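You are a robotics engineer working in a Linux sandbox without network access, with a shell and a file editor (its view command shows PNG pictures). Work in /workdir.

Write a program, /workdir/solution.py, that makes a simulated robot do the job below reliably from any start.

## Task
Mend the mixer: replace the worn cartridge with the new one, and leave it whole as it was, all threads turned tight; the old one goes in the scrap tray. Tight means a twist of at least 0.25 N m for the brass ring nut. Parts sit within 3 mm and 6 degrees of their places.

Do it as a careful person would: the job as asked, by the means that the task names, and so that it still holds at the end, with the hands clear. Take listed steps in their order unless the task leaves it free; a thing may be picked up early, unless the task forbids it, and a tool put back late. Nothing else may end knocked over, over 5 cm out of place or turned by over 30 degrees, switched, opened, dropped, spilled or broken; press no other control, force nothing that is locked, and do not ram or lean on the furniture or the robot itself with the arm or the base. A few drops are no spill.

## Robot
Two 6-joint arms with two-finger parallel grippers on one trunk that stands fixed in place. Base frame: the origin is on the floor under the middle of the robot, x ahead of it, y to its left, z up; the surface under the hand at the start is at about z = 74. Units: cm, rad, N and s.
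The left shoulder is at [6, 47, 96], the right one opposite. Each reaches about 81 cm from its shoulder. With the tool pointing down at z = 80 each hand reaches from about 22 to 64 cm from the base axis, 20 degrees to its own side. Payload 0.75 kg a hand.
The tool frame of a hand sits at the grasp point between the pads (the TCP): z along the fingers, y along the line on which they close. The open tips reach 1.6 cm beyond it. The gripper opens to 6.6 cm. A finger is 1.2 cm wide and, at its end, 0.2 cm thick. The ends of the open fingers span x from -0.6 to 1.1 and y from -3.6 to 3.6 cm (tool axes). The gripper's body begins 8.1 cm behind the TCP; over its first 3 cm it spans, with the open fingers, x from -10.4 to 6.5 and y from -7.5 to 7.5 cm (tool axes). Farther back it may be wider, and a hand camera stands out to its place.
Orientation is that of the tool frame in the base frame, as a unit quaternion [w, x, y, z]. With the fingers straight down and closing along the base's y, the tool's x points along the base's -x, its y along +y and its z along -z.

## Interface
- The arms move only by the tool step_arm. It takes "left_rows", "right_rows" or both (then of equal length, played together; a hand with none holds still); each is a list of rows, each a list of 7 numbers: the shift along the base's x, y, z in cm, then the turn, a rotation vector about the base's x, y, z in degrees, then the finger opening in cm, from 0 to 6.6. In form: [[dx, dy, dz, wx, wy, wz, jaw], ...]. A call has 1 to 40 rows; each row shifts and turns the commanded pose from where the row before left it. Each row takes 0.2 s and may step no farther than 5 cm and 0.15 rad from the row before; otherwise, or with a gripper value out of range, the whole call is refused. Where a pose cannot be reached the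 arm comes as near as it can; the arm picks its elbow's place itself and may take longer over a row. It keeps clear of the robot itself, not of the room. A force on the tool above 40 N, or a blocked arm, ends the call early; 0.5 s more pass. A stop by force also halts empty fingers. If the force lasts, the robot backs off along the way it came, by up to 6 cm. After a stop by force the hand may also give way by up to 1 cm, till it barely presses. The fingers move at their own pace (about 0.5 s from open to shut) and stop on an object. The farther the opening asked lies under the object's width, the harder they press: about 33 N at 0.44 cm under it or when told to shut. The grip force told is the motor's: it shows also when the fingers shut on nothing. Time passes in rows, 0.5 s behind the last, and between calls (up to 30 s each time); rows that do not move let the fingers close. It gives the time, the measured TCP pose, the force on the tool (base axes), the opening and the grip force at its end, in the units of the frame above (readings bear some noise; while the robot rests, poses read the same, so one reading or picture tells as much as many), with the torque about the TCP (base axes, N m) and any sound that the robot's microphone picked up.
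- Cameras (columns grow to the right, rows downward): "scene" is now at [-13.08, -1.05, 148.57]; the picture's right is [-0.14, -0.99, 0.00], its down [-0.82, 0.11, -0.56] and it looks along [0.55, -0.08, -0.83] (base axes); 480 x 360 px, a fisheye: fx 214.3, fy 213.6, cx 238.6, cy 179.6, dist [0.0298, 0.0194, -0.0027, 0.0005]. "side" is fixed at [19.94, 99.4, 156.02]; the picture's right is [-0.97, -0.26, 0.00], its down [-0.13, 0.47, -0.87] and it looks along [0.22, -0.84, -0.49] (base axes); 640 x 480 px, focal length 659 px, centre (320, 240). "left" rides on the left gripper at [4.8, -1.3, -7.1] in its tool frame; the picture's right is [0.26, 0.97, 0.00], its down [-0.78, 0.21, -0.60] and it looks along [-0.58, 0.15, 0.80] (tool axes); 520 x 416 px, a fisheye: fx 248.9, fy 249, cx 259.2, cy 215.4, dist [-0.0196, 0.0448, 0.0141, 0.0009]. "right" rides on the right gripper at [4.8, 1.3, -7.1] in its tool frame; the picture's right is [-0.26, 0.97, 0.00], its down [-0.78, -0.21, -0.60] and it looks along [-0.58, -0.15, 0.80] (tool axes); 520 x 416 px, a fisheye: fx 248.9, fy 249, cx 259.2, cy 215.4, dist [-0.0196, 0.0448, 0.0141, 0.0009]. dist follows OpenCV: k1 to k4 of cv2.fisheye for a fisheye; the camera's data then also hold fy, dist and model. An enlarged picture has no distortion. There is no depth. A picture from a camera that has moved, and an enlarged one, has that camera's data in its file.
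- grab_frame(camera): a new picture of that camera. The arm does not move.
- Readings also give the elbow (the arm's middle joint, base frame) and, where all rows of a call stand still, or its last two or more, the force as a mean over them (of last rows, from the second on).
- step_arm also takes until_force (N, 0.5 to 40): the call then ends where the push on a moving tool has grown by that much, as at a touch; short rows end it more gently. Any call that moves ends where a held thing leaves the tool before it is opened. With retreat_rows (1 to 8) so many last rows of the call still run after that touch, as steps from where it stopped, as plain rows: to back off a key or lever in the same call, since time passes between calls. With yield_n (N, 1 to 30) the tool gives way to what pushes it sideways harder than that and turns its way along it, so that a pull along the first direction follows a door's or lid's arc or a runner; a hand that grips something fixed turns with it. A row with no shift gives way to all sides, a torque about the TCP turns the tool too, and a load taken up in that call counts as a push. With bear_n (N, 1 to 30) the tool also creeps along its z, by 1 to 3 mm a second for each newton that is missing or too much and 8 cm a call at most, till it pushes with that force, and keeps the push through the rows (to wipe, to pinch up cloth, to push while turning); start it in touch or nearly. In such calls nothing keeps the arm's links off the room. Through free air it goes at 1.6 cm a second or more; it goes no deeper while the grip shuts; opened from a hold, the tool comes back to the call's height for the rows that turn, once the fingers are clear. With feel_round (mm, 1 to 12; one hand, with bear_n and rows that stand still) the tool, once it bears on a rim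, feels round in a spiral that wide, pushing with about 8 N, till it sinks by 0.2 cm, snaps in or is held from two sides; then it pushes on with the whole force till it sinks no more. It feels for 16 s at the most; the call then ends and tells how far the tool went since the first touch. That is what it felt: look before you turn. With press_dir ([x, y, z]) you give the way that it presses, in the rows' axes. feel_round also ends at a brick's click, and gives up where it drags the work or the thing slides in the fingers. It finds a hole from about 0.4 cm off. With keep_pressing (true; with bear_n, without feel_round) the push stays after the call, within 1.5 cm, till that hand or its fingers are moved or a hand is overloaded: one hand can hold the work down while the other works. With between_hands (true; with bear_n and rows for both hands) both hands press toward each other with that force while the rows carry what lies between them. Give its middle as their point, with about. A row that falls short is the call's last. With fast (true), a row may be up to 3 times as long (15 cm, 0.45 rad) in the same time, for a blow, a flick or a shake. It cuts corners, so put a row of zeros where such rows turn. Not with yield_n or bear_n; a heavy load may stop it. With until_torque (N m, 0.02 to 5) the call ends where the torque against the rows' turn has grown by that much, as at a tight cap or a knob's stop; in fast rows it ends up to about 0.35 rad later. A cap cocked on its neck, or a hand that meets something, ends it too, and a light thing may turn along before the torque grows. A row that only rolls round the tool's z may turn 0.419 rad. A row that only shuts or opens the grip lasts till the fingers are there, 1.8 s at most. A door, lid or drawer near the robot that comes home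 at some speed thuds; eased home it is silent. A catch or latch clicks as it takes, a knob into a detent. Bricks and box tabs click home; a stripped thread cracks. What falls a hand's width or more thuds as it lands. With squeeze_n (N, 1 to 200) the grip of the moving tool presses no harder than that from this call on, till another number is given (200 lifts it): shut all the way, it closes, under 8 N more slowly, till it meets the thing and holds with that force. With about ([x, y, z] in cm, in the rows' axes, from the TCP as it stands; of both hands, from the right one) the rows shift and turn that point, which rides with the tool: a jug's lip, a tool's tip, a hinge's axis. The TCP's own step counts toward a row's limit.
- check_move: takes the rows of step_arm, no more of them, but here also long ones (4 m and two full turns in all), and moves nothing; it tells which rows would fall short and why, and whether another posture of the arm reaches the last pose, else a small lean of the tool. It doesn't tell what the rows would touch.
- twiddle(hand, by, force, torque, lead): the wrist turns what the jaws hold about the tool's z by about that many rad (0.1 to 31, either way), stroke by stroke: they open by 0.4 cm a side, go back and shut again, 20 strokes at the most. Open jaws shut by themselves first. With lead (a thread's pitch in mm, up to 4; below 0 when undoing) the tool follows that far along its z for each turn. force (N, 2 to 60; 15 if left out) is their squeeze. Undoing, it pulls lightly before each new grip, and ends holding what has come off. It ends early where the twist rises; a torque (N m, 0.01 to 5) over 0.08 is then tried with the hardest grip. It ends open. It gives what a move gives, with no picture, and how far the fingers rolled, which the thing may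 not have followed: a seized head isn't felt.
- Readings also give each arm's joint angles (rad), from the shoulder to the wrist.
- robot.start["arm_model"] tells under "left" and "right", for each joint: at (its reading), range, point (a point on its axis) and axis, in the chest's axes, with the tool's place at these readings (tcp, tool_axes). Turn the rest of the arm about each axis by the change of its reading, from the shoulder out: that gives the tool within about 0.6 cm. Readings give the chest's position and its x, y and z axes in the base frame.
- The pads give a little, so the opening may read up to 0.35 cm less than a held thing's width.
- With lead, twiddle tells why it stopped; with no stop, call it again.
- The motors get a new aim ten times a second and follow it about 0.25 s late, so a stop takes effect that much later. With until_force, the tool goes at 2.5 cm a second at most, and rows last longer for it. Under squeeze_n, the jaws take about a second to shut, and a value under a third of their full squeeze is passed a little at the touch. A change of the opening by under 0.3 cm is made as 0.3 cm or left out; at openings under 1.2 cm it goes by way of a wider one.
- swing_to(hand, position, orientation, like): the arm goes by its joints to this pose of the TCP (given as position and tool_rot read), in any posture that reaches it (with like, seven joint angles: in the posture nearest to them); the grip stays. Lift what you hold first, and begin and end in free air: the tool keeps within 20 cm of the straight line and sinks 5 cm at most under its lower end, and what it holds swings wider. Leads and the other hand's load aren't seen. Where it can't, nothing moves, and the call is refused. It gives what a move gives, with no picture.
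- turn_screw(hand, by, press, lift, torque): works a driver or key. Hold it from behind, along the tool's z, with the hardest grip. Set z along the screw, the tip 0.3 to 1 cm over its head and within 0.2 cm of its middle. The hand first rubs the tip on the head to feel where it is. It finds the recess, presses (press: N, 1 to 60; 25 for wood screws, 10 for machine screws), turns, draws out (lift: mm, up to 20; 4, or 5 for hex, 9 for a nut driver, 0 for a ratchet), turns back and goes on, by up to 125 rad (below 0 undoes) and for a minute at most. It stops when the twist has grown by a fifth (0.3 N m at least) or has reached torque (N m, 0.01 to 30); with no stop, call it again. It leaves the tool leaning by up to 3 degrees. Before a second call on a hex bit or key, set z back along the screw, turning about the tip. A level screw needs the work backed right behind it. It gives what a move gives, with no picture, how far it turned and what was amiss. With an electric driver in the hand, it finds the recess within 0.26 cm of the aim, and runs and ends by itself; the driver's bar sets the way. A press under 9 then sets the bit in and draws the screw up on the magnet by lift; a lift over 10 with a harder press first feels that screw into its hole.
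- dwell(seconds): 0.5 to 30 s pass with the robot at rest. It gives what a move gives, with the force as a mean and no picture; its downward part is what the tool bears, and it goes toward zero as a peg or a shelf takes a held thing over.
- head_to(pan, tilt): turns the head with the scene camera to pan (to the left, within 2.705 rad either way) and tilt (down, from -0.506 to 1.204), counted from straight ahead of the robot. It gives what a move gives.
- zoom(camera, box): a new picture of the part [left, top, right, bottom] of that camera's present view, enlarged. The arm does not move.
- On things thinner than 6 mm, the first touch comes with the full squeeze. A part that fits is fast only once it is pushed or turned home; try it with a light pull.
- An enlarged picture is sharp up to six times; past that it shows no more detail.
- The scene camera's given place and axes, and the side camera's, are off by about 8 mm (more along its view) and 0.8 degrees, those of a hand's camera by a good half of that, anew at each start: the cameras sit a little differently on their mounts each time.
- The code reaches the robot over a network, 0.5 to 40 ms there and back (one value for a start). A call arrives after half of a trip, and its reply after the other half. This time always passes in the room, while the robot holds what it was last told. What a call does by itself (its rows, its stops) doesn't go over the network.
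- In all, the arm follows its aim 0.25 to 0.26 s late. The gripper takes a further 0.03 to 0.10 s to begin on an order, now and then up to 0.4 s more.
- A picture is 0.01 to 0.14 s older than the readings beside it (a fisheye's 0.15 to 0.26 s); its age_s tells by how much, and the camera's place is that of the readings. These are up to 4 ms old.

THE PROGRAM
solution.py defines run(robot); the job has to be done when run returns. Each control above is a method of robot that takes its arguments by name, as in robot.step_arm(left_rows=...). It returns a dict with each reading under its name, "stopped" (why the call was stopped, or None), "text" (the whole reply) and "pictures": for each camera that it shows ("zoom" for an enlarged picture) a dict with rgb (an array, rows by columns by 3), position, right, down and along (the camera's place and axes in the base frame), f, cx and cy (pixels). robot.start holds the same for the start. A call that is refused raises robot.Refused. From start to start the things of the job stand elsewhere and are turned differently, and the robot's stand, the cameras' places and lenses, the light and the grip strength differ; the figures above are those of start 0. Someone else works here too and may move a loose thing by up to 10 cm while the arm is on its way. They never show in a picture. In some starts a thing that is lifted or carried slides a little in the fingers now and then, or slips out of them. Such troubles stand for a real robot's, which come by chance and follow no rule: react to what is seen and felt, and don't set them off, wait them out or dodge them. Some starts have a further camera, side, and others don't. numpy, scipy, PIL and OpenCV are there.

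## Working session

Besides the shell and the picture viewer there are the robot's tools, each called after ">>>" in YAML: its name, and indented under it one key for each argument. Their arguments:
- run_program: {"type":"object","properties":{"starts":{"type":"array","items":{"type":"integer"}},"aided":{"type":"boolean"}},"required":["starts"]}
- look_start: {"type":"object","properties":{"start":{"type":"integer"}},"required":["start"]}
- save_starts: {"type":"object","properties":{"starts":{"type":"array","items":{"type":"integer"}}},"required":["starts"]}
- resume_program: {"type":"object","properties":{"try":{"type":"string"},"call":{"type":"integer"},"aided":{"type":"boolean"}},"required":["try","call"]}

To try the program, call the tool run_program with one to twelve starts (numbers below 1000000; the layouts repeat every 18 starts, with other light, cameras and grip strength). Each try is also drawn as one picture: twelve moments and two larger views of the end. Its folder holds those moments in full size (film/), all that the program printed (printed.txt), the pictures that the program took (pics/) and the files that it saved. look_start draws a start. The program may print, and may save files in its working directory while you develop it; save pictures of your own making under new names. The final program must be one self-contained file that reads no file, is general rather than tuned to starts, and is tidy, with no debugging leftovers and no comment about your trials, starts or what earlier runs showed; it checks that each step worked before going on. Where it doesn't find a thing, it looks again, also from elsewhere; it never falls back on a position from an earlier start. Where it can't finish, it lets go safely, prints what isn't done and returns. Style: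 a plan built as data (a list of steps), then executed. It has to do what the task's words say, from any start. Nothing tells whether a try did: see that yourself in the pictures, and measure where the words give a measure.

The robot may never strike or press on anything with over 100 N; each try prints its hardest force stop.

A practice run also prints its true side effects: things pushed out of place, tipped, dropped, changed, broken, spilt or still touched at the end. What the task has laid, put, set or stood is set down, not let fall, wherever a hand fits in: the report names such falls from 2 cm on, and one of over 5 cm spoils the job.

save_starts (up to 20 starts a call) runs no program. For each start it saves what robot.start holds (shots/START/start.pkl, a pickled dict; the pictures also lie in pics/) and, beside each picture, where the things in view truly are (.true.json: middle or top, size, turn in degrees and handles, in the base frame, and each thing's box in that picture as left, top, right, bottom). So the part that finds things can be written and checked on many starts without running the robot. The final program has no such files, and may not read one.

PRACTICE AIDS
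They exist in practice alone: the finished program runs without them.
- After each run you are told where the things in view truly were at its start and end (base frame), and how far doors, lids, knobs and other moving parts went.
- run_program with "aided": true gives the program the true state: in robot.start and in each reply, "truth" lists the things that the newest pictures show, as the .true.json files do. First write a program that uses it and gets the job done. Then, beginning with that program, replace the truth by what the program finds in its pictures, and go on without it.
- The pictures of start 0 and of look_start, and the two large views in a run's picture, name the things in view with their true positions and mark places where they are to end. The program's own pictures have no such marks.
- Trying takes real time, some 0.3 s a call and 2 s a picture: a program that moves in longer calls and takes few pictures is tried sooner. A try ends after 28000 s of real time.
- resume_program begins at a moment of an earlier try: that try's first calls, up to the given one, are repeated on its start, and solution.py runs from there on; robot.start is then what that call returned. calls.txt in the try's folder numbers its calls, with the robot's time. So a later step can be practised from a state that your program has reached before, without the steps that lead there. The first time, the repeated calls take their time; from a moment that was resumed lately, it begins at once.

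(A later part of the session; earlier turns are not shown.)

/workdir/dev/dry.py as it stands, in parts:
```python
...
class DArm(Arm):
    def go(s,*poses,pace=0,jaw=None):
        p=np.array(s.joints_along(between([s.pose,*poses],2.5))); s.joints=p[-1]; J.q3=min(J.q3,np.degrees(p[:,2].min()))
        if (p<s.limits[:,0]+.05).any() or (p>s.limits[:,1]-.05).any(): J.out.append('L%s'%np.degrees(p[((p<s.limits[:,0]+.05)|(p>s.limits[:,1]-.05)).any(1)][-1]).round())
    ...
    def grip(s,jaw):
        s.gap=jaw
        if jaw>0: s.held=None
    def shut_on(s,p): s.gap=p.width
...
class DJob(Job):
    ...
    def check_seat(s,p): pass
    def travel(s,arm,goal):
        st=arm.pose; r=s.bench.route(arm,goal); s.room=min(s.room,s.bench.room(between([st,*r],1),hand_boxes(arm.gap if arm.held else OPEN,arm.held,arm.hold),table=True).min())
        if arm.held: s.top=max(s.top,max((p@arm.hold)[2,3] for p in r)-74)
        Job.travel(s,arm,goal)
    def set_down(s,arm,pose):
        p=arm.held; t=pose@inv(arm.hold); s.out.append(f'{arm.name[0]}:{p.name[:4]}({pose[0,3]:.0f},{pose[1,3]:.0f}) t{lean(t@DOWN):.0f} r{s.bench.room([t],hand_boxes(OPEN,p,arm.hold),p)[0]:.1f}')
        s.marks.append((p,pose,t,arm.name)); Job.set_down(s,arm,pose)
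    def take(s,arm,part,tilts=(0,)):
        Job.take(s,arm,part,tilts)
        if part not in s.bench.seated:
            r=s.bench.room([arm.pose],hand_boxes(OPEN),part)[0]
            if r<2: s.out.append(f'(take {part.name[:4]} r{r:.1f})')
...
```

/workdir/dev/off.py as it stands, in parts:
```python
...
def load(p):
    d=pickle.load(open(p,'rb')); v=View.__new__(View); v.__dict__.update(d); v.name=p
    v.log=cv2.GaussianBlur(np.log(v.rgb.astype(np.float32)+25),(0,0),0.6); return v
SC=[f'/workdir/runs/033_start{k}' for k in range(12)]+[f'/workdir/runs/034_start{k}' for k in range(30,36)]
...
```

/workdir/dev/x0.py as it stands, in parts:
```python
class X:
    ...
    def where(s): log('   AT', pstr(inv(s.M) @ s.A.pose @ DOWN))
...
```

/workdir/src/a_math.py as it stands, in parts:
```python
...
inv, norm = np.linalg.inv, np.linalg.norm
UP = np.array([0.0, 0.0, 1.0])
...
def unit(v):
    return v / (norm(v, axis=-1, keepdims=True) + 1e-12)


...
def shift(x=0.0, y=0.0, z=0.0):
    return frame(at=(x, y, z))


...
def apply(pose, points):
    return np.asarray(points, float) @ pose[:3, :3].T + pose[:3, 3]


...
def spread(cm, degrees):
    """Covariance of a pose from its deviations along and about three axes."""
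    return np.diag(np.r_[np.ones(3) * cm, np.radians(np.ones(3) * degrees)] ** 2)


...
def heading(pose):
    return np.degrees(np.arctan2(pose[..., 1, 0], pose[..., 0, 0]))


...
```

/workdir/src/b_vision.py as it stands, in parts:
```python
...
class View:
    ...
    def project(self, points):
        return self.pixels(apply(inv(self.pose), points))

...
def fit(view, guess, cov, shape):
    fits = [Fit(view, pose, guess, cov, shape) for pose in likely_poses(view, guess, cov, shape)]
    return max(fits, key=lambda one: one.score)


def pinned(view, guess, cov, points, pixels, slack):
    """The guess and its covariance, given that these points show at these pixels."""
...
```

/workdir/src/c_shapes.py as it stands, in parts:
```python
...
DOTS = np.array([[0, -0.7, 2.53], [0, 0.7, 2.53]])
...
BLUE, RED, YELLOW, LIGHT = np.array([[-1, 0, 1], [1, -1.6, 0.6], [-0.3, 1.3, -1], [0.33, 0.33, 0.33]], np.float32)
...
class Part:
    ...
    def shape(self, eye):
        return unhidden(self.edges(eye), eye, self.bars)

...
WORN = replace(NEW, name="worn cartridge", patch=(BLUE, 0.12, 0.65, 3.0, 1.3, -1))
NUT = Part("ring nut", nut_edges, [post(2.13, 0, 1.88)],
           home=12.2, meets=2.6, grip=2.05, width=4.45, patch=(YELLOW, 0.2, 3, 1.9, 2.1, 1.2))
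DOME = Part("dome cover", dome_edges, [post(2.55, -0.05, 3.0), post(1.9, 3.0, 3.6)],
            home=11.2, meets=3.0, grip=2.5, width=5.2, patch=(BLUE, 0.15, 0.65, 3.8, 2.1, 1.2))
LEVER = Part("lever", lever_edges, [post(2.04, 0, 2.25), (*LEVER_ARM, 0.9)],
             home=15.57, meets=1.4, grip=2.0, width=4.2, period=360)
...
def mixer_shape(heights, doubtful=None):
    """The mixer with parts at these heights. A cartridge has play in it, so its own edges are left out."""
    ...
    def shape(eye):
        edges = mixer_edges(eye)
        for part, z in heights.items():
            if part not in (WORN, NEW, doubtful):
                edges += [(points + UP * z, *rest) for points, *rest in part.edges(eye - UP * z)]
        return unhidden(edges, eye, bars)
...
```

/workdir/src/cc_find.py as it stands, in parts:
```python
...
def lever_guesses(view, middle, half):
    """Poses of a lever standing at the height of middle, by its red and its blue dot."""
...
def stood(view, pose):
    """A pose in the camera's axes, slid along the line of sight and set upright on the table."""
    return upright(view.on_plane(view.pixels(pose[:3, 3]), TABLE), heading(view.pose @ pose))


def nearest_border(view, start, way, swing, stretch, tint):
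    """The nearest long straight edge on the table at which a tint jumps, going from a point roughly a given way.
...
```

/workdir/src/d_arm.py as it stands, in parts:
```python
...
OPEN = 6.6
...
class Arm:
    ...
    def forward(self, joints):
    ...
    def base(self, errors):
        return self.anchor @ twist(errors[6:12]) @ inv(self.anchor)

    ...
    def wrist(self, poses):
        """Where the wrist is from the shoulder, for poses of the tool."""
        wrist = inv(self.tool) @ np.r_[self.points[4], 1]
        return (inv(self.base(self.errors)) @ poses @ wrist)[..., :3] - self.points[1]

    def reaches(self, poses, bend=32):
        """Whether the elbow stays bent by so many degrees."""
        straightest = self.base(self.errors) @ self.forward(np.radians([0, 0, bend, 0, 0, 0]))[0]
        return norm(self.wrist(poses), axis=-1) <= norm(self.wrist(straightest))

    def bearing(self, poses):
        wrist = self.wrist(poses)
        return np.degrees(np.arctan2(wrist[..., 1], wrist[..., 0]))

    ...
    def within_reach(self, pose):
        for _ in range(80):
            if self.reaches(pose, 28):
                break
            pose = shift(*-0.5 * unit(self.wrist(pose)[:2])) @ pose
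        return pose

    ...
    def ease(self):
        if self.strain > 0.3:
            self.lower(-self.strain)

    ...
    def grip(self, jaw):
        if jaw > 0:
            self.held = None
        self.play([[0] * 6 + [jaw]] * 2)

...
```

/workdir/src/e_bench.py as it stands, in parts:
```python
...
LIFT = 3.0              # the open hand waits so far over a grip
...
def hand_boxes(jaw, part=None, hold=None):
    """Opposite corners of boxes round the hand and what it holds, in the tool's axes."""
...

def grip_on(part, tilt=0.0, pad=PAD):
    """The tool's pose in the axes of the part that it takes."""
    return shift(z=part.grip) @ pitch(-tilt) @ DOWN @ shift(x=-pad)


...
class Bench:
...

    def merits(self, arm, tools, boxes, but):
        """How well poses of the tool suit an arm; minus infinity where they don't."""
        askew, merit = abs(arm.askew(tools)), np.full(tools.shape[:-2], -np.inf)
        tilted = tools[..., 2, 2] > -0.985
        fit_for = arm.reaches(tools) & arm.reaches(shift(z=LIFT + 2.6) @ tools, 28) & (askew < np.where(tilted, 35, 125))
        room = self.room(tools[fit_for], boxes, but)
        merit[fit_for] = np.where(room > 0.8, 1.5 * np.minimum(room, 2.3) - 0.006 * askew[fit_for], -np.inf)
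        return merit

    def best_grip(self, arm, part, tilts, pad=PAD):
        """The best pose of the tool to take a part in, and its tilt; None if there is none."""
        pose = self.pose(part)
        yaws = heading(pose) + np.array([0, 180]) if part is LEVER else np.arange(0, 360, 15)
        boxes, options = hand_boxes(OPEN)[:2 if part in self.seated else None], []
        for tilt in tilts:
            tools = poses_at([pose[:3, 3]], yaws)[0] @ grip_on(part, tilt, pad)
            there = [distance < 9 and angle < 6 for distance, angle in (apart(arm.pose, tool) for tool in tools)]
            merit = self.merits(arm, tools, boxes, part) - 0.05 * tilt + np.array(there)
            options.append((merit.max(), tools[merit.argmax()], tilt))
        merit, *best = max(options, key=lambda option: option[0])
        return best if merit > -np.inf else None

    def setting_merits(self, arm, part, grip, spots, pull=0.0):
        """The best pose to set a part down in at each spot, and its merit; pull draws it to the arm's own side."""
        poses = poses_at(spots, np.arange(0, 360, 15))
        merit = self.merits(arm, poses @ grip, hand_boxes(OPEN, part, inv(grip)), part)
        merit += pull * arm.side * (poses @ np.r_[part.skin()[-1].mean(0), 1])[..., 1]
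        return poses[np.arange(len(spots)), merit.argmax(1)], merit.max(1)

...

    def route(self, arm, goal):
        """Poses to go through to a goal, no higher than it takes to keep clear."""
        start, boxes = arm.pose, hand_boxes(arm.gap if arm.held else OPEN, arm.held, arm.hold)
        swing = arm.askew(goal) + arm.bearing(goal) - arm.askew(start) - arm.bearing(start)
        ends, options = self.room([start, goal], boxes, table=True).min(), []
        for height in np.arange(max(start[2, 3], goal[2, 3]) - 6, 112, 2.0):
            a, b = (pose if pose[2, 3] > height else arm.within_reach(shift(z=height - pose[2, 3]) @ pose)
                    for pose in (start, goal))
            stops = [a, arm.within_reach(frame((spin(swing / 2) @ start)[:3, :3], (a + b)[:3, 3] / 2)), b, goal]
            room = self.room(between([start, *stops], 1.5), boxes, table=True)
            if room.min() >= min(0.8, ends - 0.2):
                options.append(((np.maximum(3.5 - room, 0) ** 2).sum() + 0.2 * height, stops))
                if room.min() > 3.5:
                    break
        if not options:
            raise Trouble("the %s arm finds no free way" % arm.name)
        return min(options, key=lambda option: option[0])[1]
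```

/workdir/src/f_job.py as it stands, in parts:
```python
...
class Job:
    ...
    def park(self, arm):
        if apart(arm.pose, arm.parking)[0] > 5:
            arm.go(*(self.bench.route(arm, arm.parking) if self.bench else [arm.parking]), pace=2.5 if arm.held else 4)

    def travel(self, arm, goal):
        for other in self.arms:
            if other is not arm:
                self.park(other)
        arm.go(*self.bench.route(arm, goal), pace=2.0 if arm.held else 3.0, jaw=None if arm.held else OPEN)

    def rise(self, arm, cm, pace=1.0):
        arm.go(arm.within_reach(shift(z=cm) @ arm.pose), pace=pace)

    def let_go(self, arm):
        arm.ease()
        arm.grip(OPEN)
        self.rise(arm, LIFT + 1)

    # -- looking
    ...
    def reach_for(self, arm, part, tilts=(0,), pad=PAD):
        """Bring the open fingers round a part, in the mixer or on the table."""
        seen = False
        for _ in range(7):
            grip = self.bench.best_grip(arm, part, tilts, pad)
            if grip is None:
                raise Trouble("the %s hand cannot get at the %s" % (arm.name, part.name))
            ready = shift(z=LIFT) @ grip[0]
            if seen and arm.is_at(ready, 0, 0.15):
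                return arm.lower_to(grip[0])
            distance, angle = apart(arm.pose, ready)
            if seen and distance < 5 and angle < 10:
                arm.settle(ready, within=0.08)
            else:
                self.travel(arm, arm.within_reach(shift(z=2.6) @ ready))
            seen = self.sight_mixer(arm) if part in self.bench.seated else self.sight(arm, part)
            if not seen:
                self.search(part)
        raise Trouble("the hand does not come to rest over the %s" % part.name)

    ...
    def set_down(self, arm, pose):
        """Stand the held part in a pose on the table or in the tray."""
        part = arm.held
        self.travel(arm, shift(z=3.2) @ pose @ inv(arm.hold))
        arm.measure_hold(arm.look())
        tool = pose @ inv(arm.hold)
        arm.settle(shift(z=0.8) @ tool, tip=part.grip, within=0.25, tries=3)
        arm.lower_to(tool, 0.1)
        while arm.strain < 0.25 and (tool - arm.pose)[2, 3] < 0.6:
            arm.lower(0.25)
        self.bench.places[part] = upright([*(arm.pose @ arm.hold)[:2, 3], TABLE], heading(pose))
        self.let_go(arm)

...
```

View /tmp/m.png

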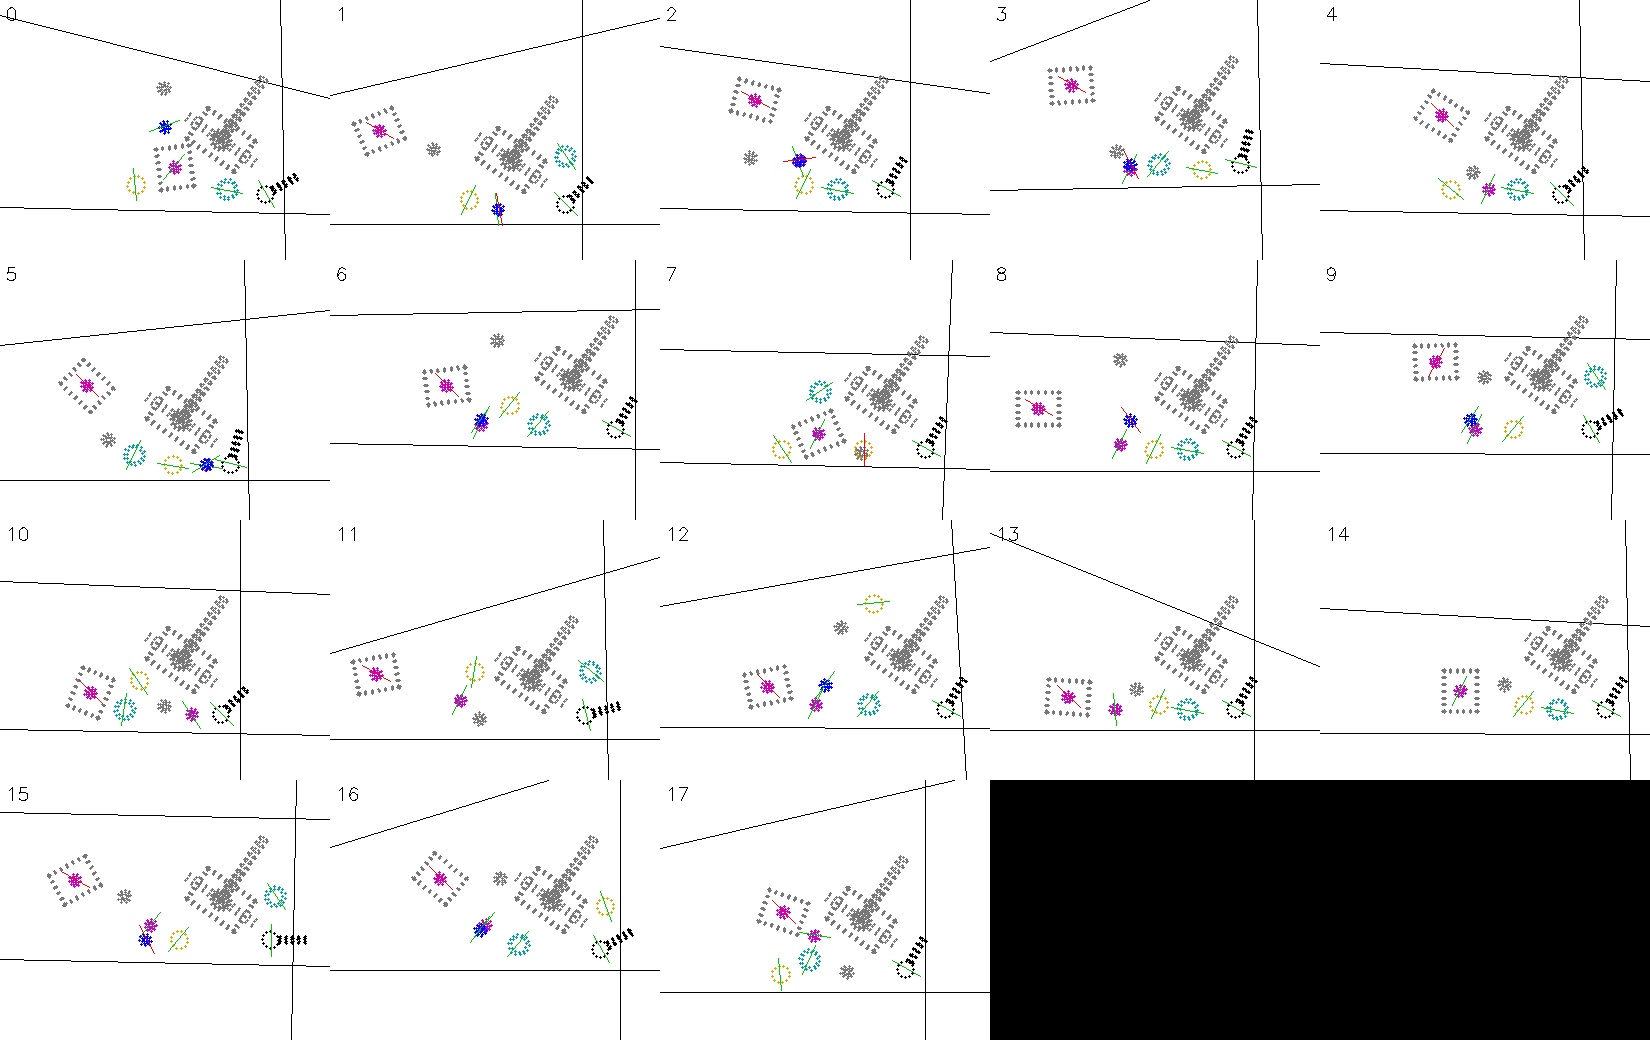

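```bash
cd /workdir && python3 - <<'E'
s=open('src/d_arm.py').read()
a=s.index('    def reaches('); b=s.index('    def bearing(')
s=s[:a]+'''    def spare(self, poses):
        """How many cm farther the arm could reach, with the elbow still bent and the shoulder off its stop."""
        wrist, (upper, fore) = self.wrist(poses), np.diff(self.points[[1, 2, 4]], axis=0)
        stretched = self.wrist(self.base(self.errors) @ self.forward(np.radians([0, 0, 26, 0, 0, 0]))[0])
        slope = np.arcsin(unit(upper)[2]) + self.zero[1] - self.limits[1, 1] + np.radians(4)
        out, up = norm(wrist[..., :2], axis=-1) - norm(upper) * np.cos(slope), wrist[..., 2] - norm(upper) * np.sin(slope)
        return np.minimum(norm(stretched) - norm(wrist, axis=-1), np.where(up < 0, norm(fore) - np.hypot(out, up), 9))

'''+s[b:]
s=s.replace("            if self.reaches(pose, 28):","            if self.spare(pose) > 0:")
open('src/d_arm.py','w').write(s)
s=open('src/e_bench.py').read()
a=s.index('    def merits('); b=s.index('    def best_grip(')
s=s[:a]+'''    def merits(self, arm, tools, boxes, but, margin=0.0):
        """How well poses of the tool suit an arm; minus infinity where they don't, or not by a margin in cm."""
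        askew, merit = abs(arm.askew(tools)), np.full(tools.shape[:-2], -np.inf)
        spare = np.minimum(arm.spare(tools), arm.spare(shift(z=LIFT + 2.6) @ tools))
        usable = (spare > margin) & (askew < np.where(tools[..., 2, 2] > -0.985, 35, 125))
        room = self.room(tools[usable], boxes, but)
        merit[usable] = np.where(room > 0.5 + margin, 1.5 * np.minimum(room, 2.3), -np.inf)
        return merit + 0.4 * np.minimum(spare, 2.5) - 0.006 * askew

'''+s[b:]
s=s.replace("boxes, options = hand_boxes(OPEN)[:2 if part in self.seated else None], []","boxes, options = hand_boxes(opening(part))[:2 if part in self.seated else None], []")
s=s.replace("hand_boxes(OPEN, part, inv(grip)), part)","hand_boxes(opening(part), part, inv(grip)), part, 0.4)")
s=s.replace('''def grip_on(''','''def opening(part):
    return min(part.width + 2.1, OPEN)


def grip_on(''')
s=s.replace("    def route(self, arm, goal):","    def route(self, arm, goal, jaw):").replace("hand_boxes(arm.gap if arm.held else OPEN, arm.held, arm.hold)","hand_boxes(arm.gap if arm.held else jaw, arm.held, arm.hold)")
open('src/e_bench.py','w').write(s)
s=open('src/f_job.py').read()
s=s.replace("self.bench.route(arm, arm.parking) if","self.bench.route(arm, arm.parking, arm.jaw) if")
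s=s.replace('''    def travel(self, arm, goal):''','''    def travel(self, arm, goal, jaw=OPEN):''').replace('''self.bench.route(arm, goal), pace=2.0 if arm.held else 3.0, jaw=None if arm.held else OPEN)''','''self.bench.route(arm, goal, jaw), pace=2.0 if arm.held else 3.0, jaw=None if arm.held else jaw)''')
s=s.replace('''        arm.ease()
        arm.grip(OPEN)
        self.rise(arm, LIFT + 1)
''','''        arm.ease()
        arm.grip(jaw)
        self.rise(arm, LIFT + 1)
''').replace("def let_go(self, arm):","def let_go(self, arm, jaw=OPEN):")
s=s.replace('''heading(pose))
        self.let_go(arm)''','''heading(pose))
        self.let_go(arm, opening(part))''')
s=s.replace('''                self.travel(arm, arm.within_reach(shift(z=2.6) @ ready))
''','''                jaw = OPEN if part in self.bench.seated else opening(part)
                self.travel(arm, arm.within_reach(shift(z=2.6) @ ready), jaw)
''')
open('src/f_job.py','w').write(s)
s=open('dev/dry.py').read()
s=s.replace("def travel(s,arm,goal):","def travel(s,arm,goal,jaw=OPEN):").replace("route(arm,goal)","route(arm,goal,jaw)").replace("arm.held else OPEN","arm.held else jaw").replace("Job.travel(s,arm,goal)","Job.travel(s,arm,goal,jaw)").replace("hand_boxes(OPEN,p,","hand_boxes(opening(p),p,").replace("hand_boxes(OPEN),part","hand_boxes(opening(part)),part").replace("s.joints=p[-1];","s.joints=p[-1]; s.jaw=jaw or s.jaw;").replace("s.gap=jaw\n","s.gap=s.jaw=jaw\n")
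open('dev/dry.py','w').write(s)
E
(python3 dev/dry.py 1 10 | cut -c1-300 > /tmp/d1.txt &) ; python3 dev/dry.py | cut -c1-300; sleep 5; echo; grep -E "FAIL|L\[" /tmp/d1.txt; wc -l /tmp/d1.txt
```

```text
0 17s q3 27 room 1.7 top 21 r:leve(28,-28) t0 r2.6 r:dome(30,-19) t0 r1.9 r:ring(31,4) t0 r3.4 r:worn(35,-6) t0 r1.6 r:new (45,-3) t28 r1.3 (take dome r1.7)
1 25s q3 30 room 1.8 top 21 r:leve(26,-21) t0 r2.5 r:dome(38,-21) t0 r1.6 r:ring(27,3) t0 r2.5 r:worn(26,-4) t0 r2.2 l:worn(44,26) t0 r1.6 l:new (26,-4) t0 r2.3 (take dome r1.2)
2 22s q3 28 room 1.9 top 21 r:leve(30,-18) t0 r2.2 r:dome(30,-6) t0 r2.3 r:ring(31,2) t0 r2.8 r:worn(37,2) t0 r1.2 l:worn(52,14) t15 r1.6 l:new (37,2) t0 r1.1 (take new  r1.3)
3 27s q3 27 room 1.9 top 21 r:leve(36,-24) t0 r2.1 r:dome(36,-4) t0 r2.4 r:ring(35,-15) t0 r1.6 r:worn(35,3) t0 r2.0 l:worn(56,18) t0 r1.7 l:new (36,3) t0 r2.5 (take ring r1.4)
4 20s q3 26 room 1.9 top 21 r:leve(28,-22) t0 r2.3 r:dome(30,-11) t0 r2.3 r:ring(30,4) t0 r2.3 r:worn(30,-4) t0 r2.2 l:worn(48,8) t0 r2.0
5 25s q3 26 room 2.0 top 21 r:leve(26,-19) t0 r2.1 r:dome(28,5) t0 r2.5 r:ring(26,-5) t0 r1.3 r:worn(26,-13) t0 r1.3 (take worn r1.0) l:worn(46,16) t15 r1.7 r:new (40,-19) t15 r1.6 (take new  r1.4) (take ring r1.4)
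6 22s q3 16 room 1.9 top 21 r:leve(35,-33) t0 r2.2 r:dome(36,-14) t0 r2.4 r:ring(41,-7) t0 r2.7 r:worn(37,0) t0 r3.2 l:worn(46,9) t0 r1.6 r:new (37,0) t28 r2.6
7 5s q3 29 room 1.5 top 21 r:leve(30,-28) t0 r2.2 r:dome(44,-3) t0 r1.1 FAIL take the ring nut off: there is no room on the table for the ring nut
8 17s q3 28 room 1.9 top 21 r:leve(30,-23) t0 r2.2 r:dome(30,-11) t0 r2.3 r:ring(30,-3) t0 r2.8 r:worn(30,4) t0 r3.1 l:worn(40,26) t0 r1.7 l:new (37,1) t15 r3.2
9 18s q3 26 room 1.5 top 21 r:leve(35,-29) t0 r2.6 r:dome(48,-31) t0 r1.6 r:ring(35,-10) t0 r2.4 r:worn(35,-1) t0 r4.0 l:worn(50,10) t0 r0.5 r:new (36,-1) t15 r4.0 (take dome r1.2)
10 6s q3 27 room 2.1 top 21 r:leve(28,-17) t0 r2.3 r:dome(30,5) t0 r1.7 FAIL take the ring nut off: there is no room on the table for the ring nut
11 19s q3 28 room 1.9 top 21 r:leve(28,-26) t0 r2.2 r:dome(39,-27) t0 r2.0 r:ring(38,2) t0 r2.7 r:worn(28,7) t0 r2.9 l:worn(38,27) t0 r1.6
12 19s q3 26 room 1.9 top 21 r:leve(30,-33) t0 r2.2 r:dome(31,-14) t0 r2.4 r:ring(36,-7) t0 r2.7 r:worn(31,-1) t0 r3.0 l:worn(35,11) t0 r1.7
13 17s q3 28 room 1.9 top 21 r:leve(30,-23) t0 r2.2 r:dome(30,-11) t0 r2.3 r:ring(31,-4) t0 r2.1 r:worn(30,6) t0 r2.5 l:worn(33,19) t0 r1.6
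14 16s q3 28 room 1.9 top 21 r:leve(30,-33) t0 r2.2 r:dome(30,-21) t0 r2.3 r:ring(31,-13) t0 r2.4 r:worn(34,3) t0 r1.8
15 24s q3 26 room 1.8 top 21 r:leve(37,-29) t0 r2.3 r:dome(48,-31) t0 r1.6 r:ring(37,-7) t0 r2.6 r:worn(37,1) t0 r2.9 l:worn(52,20) t0 r1.7 l:new (37,1) t0 r2.9 (take dome r1.2)
16 26s q3 27 room 1.8 top 21 r:leve(35,-29) t0 r2.6 r:dome(36,-9) t0 r2.4 r:ring(45,-31) t0 r1.4 r:worn(36,-1) t0 r3.3 l:worn(51,11) t0 r1.0 (take new  r1.9) r:new (38,-1) t15 r3.4 (take ring r1.3)
17 22s q3 26 room 1.7 top 21 r:leve(30,-23) t0 r2.2 r:dome(32,1) t0 r2.6 r:ring(28,7) t0 r2.2 r:worn(38,-0) t0 r1.7 (take worn r1.8) l:worn(44,7) t0 r1.8

8 9s q3 28 room 2.1 top 21 [new ->45,-1] r:leve(30,-23) t0 r2.2 r:dome(30,-11) t0 r2.3 r:ring(30,-3) t0 r2.8 r:worn(30,4) t0 r3.1 l:worn(40,26) t0 r1.7 FAIL put the new cartridge in: the right hand cannot get at the new cartridge
14 9s q3 80 room 2.1 top 21 [new ->34,2] r:leve(30,-33) t0 r2.2 r:dome(30,-21) t0 r2.3 r:ring(31,-13) t0 r2.4 FAIL put the worn cartridge in the scrap tray: no hand reaches the scrap tray
16 14s q3 28 room 1.8 top 21 [new ->62,-6] r:leve(35,-29) t0 r2.6 r:dome(36,-9) t0 r2.4 r:ring(45,-31) t0 r1.4 r:worn(36,-1) t0 r3.3 l:worn(51,11) t0 r1.0 FAIL put the new cartridge in: the right hand cannot get at the new cartridge
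18 /tmp/d1.txt
```

```bash
cd /workdir && cat > /tmp/t.py <<'E'
exec(open('/workdir/dev/off.py').read())
out={}
shape=mixer_shape({p:p.home for p in(WORN,NUT,DOME,LEVER)})
for d in SC:
    k=int(d.split('start')[-1])%18; view=load(d+'/R.pkl'); M=None
    for lever in lever_guesses(view,np.array([47,-20,74+LEVER.home]),26):
        guess,cov=inv(view.pose)@lever@shift(z=-LEVER.home),spread((2,2,.8),(.8,.8,8))
        f=fit(view,*pinned(view,guess,cov,DOTS+UP*LEVER.home,view.project(apply(lever,DOTS)),1.),shape)
        if f.share>.45: M=stood(view,f.pose); break
    v=load(d+'/all.pkl'); at=M[:3,3]
    front=nearest_border(v,at,180,4,(-35,35),-LIGHT/.2); sides=[nearest_border(v,at,w,4,(-15,15),-LIGHT/.2) for w in(-90,90)]; lf=nearest_border(v,at+[-3,25,0],0,24,(-25,25),BLUE/.09)
    print(k,at[:2],f'{heading(M):.1f} {f.share:.2f}',[None if b is None else (round(-apply(inv(b),at)[0],1),round(heading(b))) for b in (front,*sides,lf)])
    out[k]=[None if b is None else shift(*-at)@b for b in (front,*sides,lf)]
pickle.dump(out,open('/workdir/dev/borders.pkl','wb'))
E
python3 /tmp/t.py
```

```text
0 [ 41.33 -16.47] -34.9 0.67 [(np.float64(17.3), 180), (np.float64(16.1), -90), None, (np.float64(17.6), -14)]
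1 [35.95 -8.37] -35.7 0.73 [(np.float64(14.9), 180), (np.float64(16.7), -89), None, (np.float64(27.5), 13)]
2 [41.53 -7.8 ] -35.2 0.68 [(np.float64(17.3), 180), (np.float64(16.1), -90), None, (np.float64(17.1), -8)]Traceback (most recent call last):
  File "/tmp/t.py", line 10, in <module>
    v=load(d+'/all.pkl'); at=M[:3,3]
                             ~^^^^^^
TypeError: 'NoneType' object is not subscriptable
```

```bash
cd /workdir && cat > /tmp/t2.py <<'E'
exec(open('/workdir/dev/off.py').read())
shape=mixer_shape({p:p.home for p in(WORN,NUT,DOME,LEVER)})
for R in ([1,-1.6,.6],[1,-1,0]):
  RED=np.array(R,np.float32); print(R)
  for d in SC:
    k=int(d.split('start')[-1])%18; view=load(d+'/R.pkl'); s=''
    tr=np.array(view.truth['dome cover']['centre'][:2])
    for lever in lever_guesses(view,np.array([47,-20,74+LEVER.home]),26)[:2]:
        guess,cov=inv(view.pose)@lever@shift(z=-LEVER.home),spread((2,2,.8),(.8,.8,8))
        f=fit(view,*pinned(view,guess,cov,DOTS+UP*LEVER.home,view.project(apply(lever,DOTS)),1.),shape)
        s+=f' | d{norm(lever[:2,3]-tr):.1f} y{heading(lever):.0f} sh{f.share:.2f}'
    print(k,s)
E
python3 /tmp/t2.py
```

```text
[1, -1.6, 0.6]
0  | d1.1 y-30 sh0.67
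1  | d1.3 y-39 sh0.73 | d34.1 y127 sh0.17
2  | d1.0 y-34 sh0.68 | d23.2 y144 sh0.20
3  | d22.7 y-170 sh0.18 | d22.6 y141 sh0.16
4 
5  | d0.2 y-34 sh0.67 | d32.2 y127 sh0.16
6 
7  | d1.2 y-37 sh0.74
8  | d1.0 y-36 sh0.69
9  | d1.3 y-39 sh0.69
10  | d1.4 y-36 sh0.67
11  | d1.9 y-34 sh0.72 | d19.9 y-21 sh0.14
12  | d2.1 y-30 sh0.61
13  | d0.6 y-36 sh0.65 | d21.1 y129 sh0.14
14  | d1.5 y-36 sh0.65
15  | d3.1 y-37 sh0.69
16 
17  | d0.8 y-34 sh0.71
[1, -1, 0]
0  | d1.1 y-30 sh0.67
1  | d1.3 y-39 sh0.73 | d34.1 y127 sh0.17
2  | d1.0 y-34 sh0.68 | d32.5 y127 sh0.18
3  | d22.3 y133 sh0.15 | d20.9 y58 sh0.11
4  | d18.3 y63 sh0.15 | d25.2 y-17 sh0.16
5  | d0.2 y-34 sh0.67 | d32.2 y127 sh0.16
6  | d20.6 y24 sh0.16 | d20.4 y38 sh0.13
7  | d1.2 y-37 sh0.74 | d22.0 y29 sh0.17
8  | d1.0 y-36 sh0.69 | d22.0 y62 sh0.13
9  | d1.3 y-39 sh0.69 | d22.0 y130 sh0.15
10  | d1.4 y-36 sh0.67 | d21.5 y38 sh0.07
11  | d1.9 y-34 sh0.72 | d29.0 y22 sh0.18
12  | d2.1 y-30 sh0.61 | d17.7 y60 sh0.14
13  | d0.6 y-36 sh0.65 | d21.3 y151 sh0.10
14  | d1.5 y-36 sh0.65 | d20.0 y62 sh0.17
15  | d3.1 y-37 sh0.69 | d23.0 y126 sh0.14
16  | d19.0 y65 sh0.15 | d27.0 y-17 sh0.18
17  | d0.8 y-34 sh0.71 | d19.7 y63 sh0.15
```

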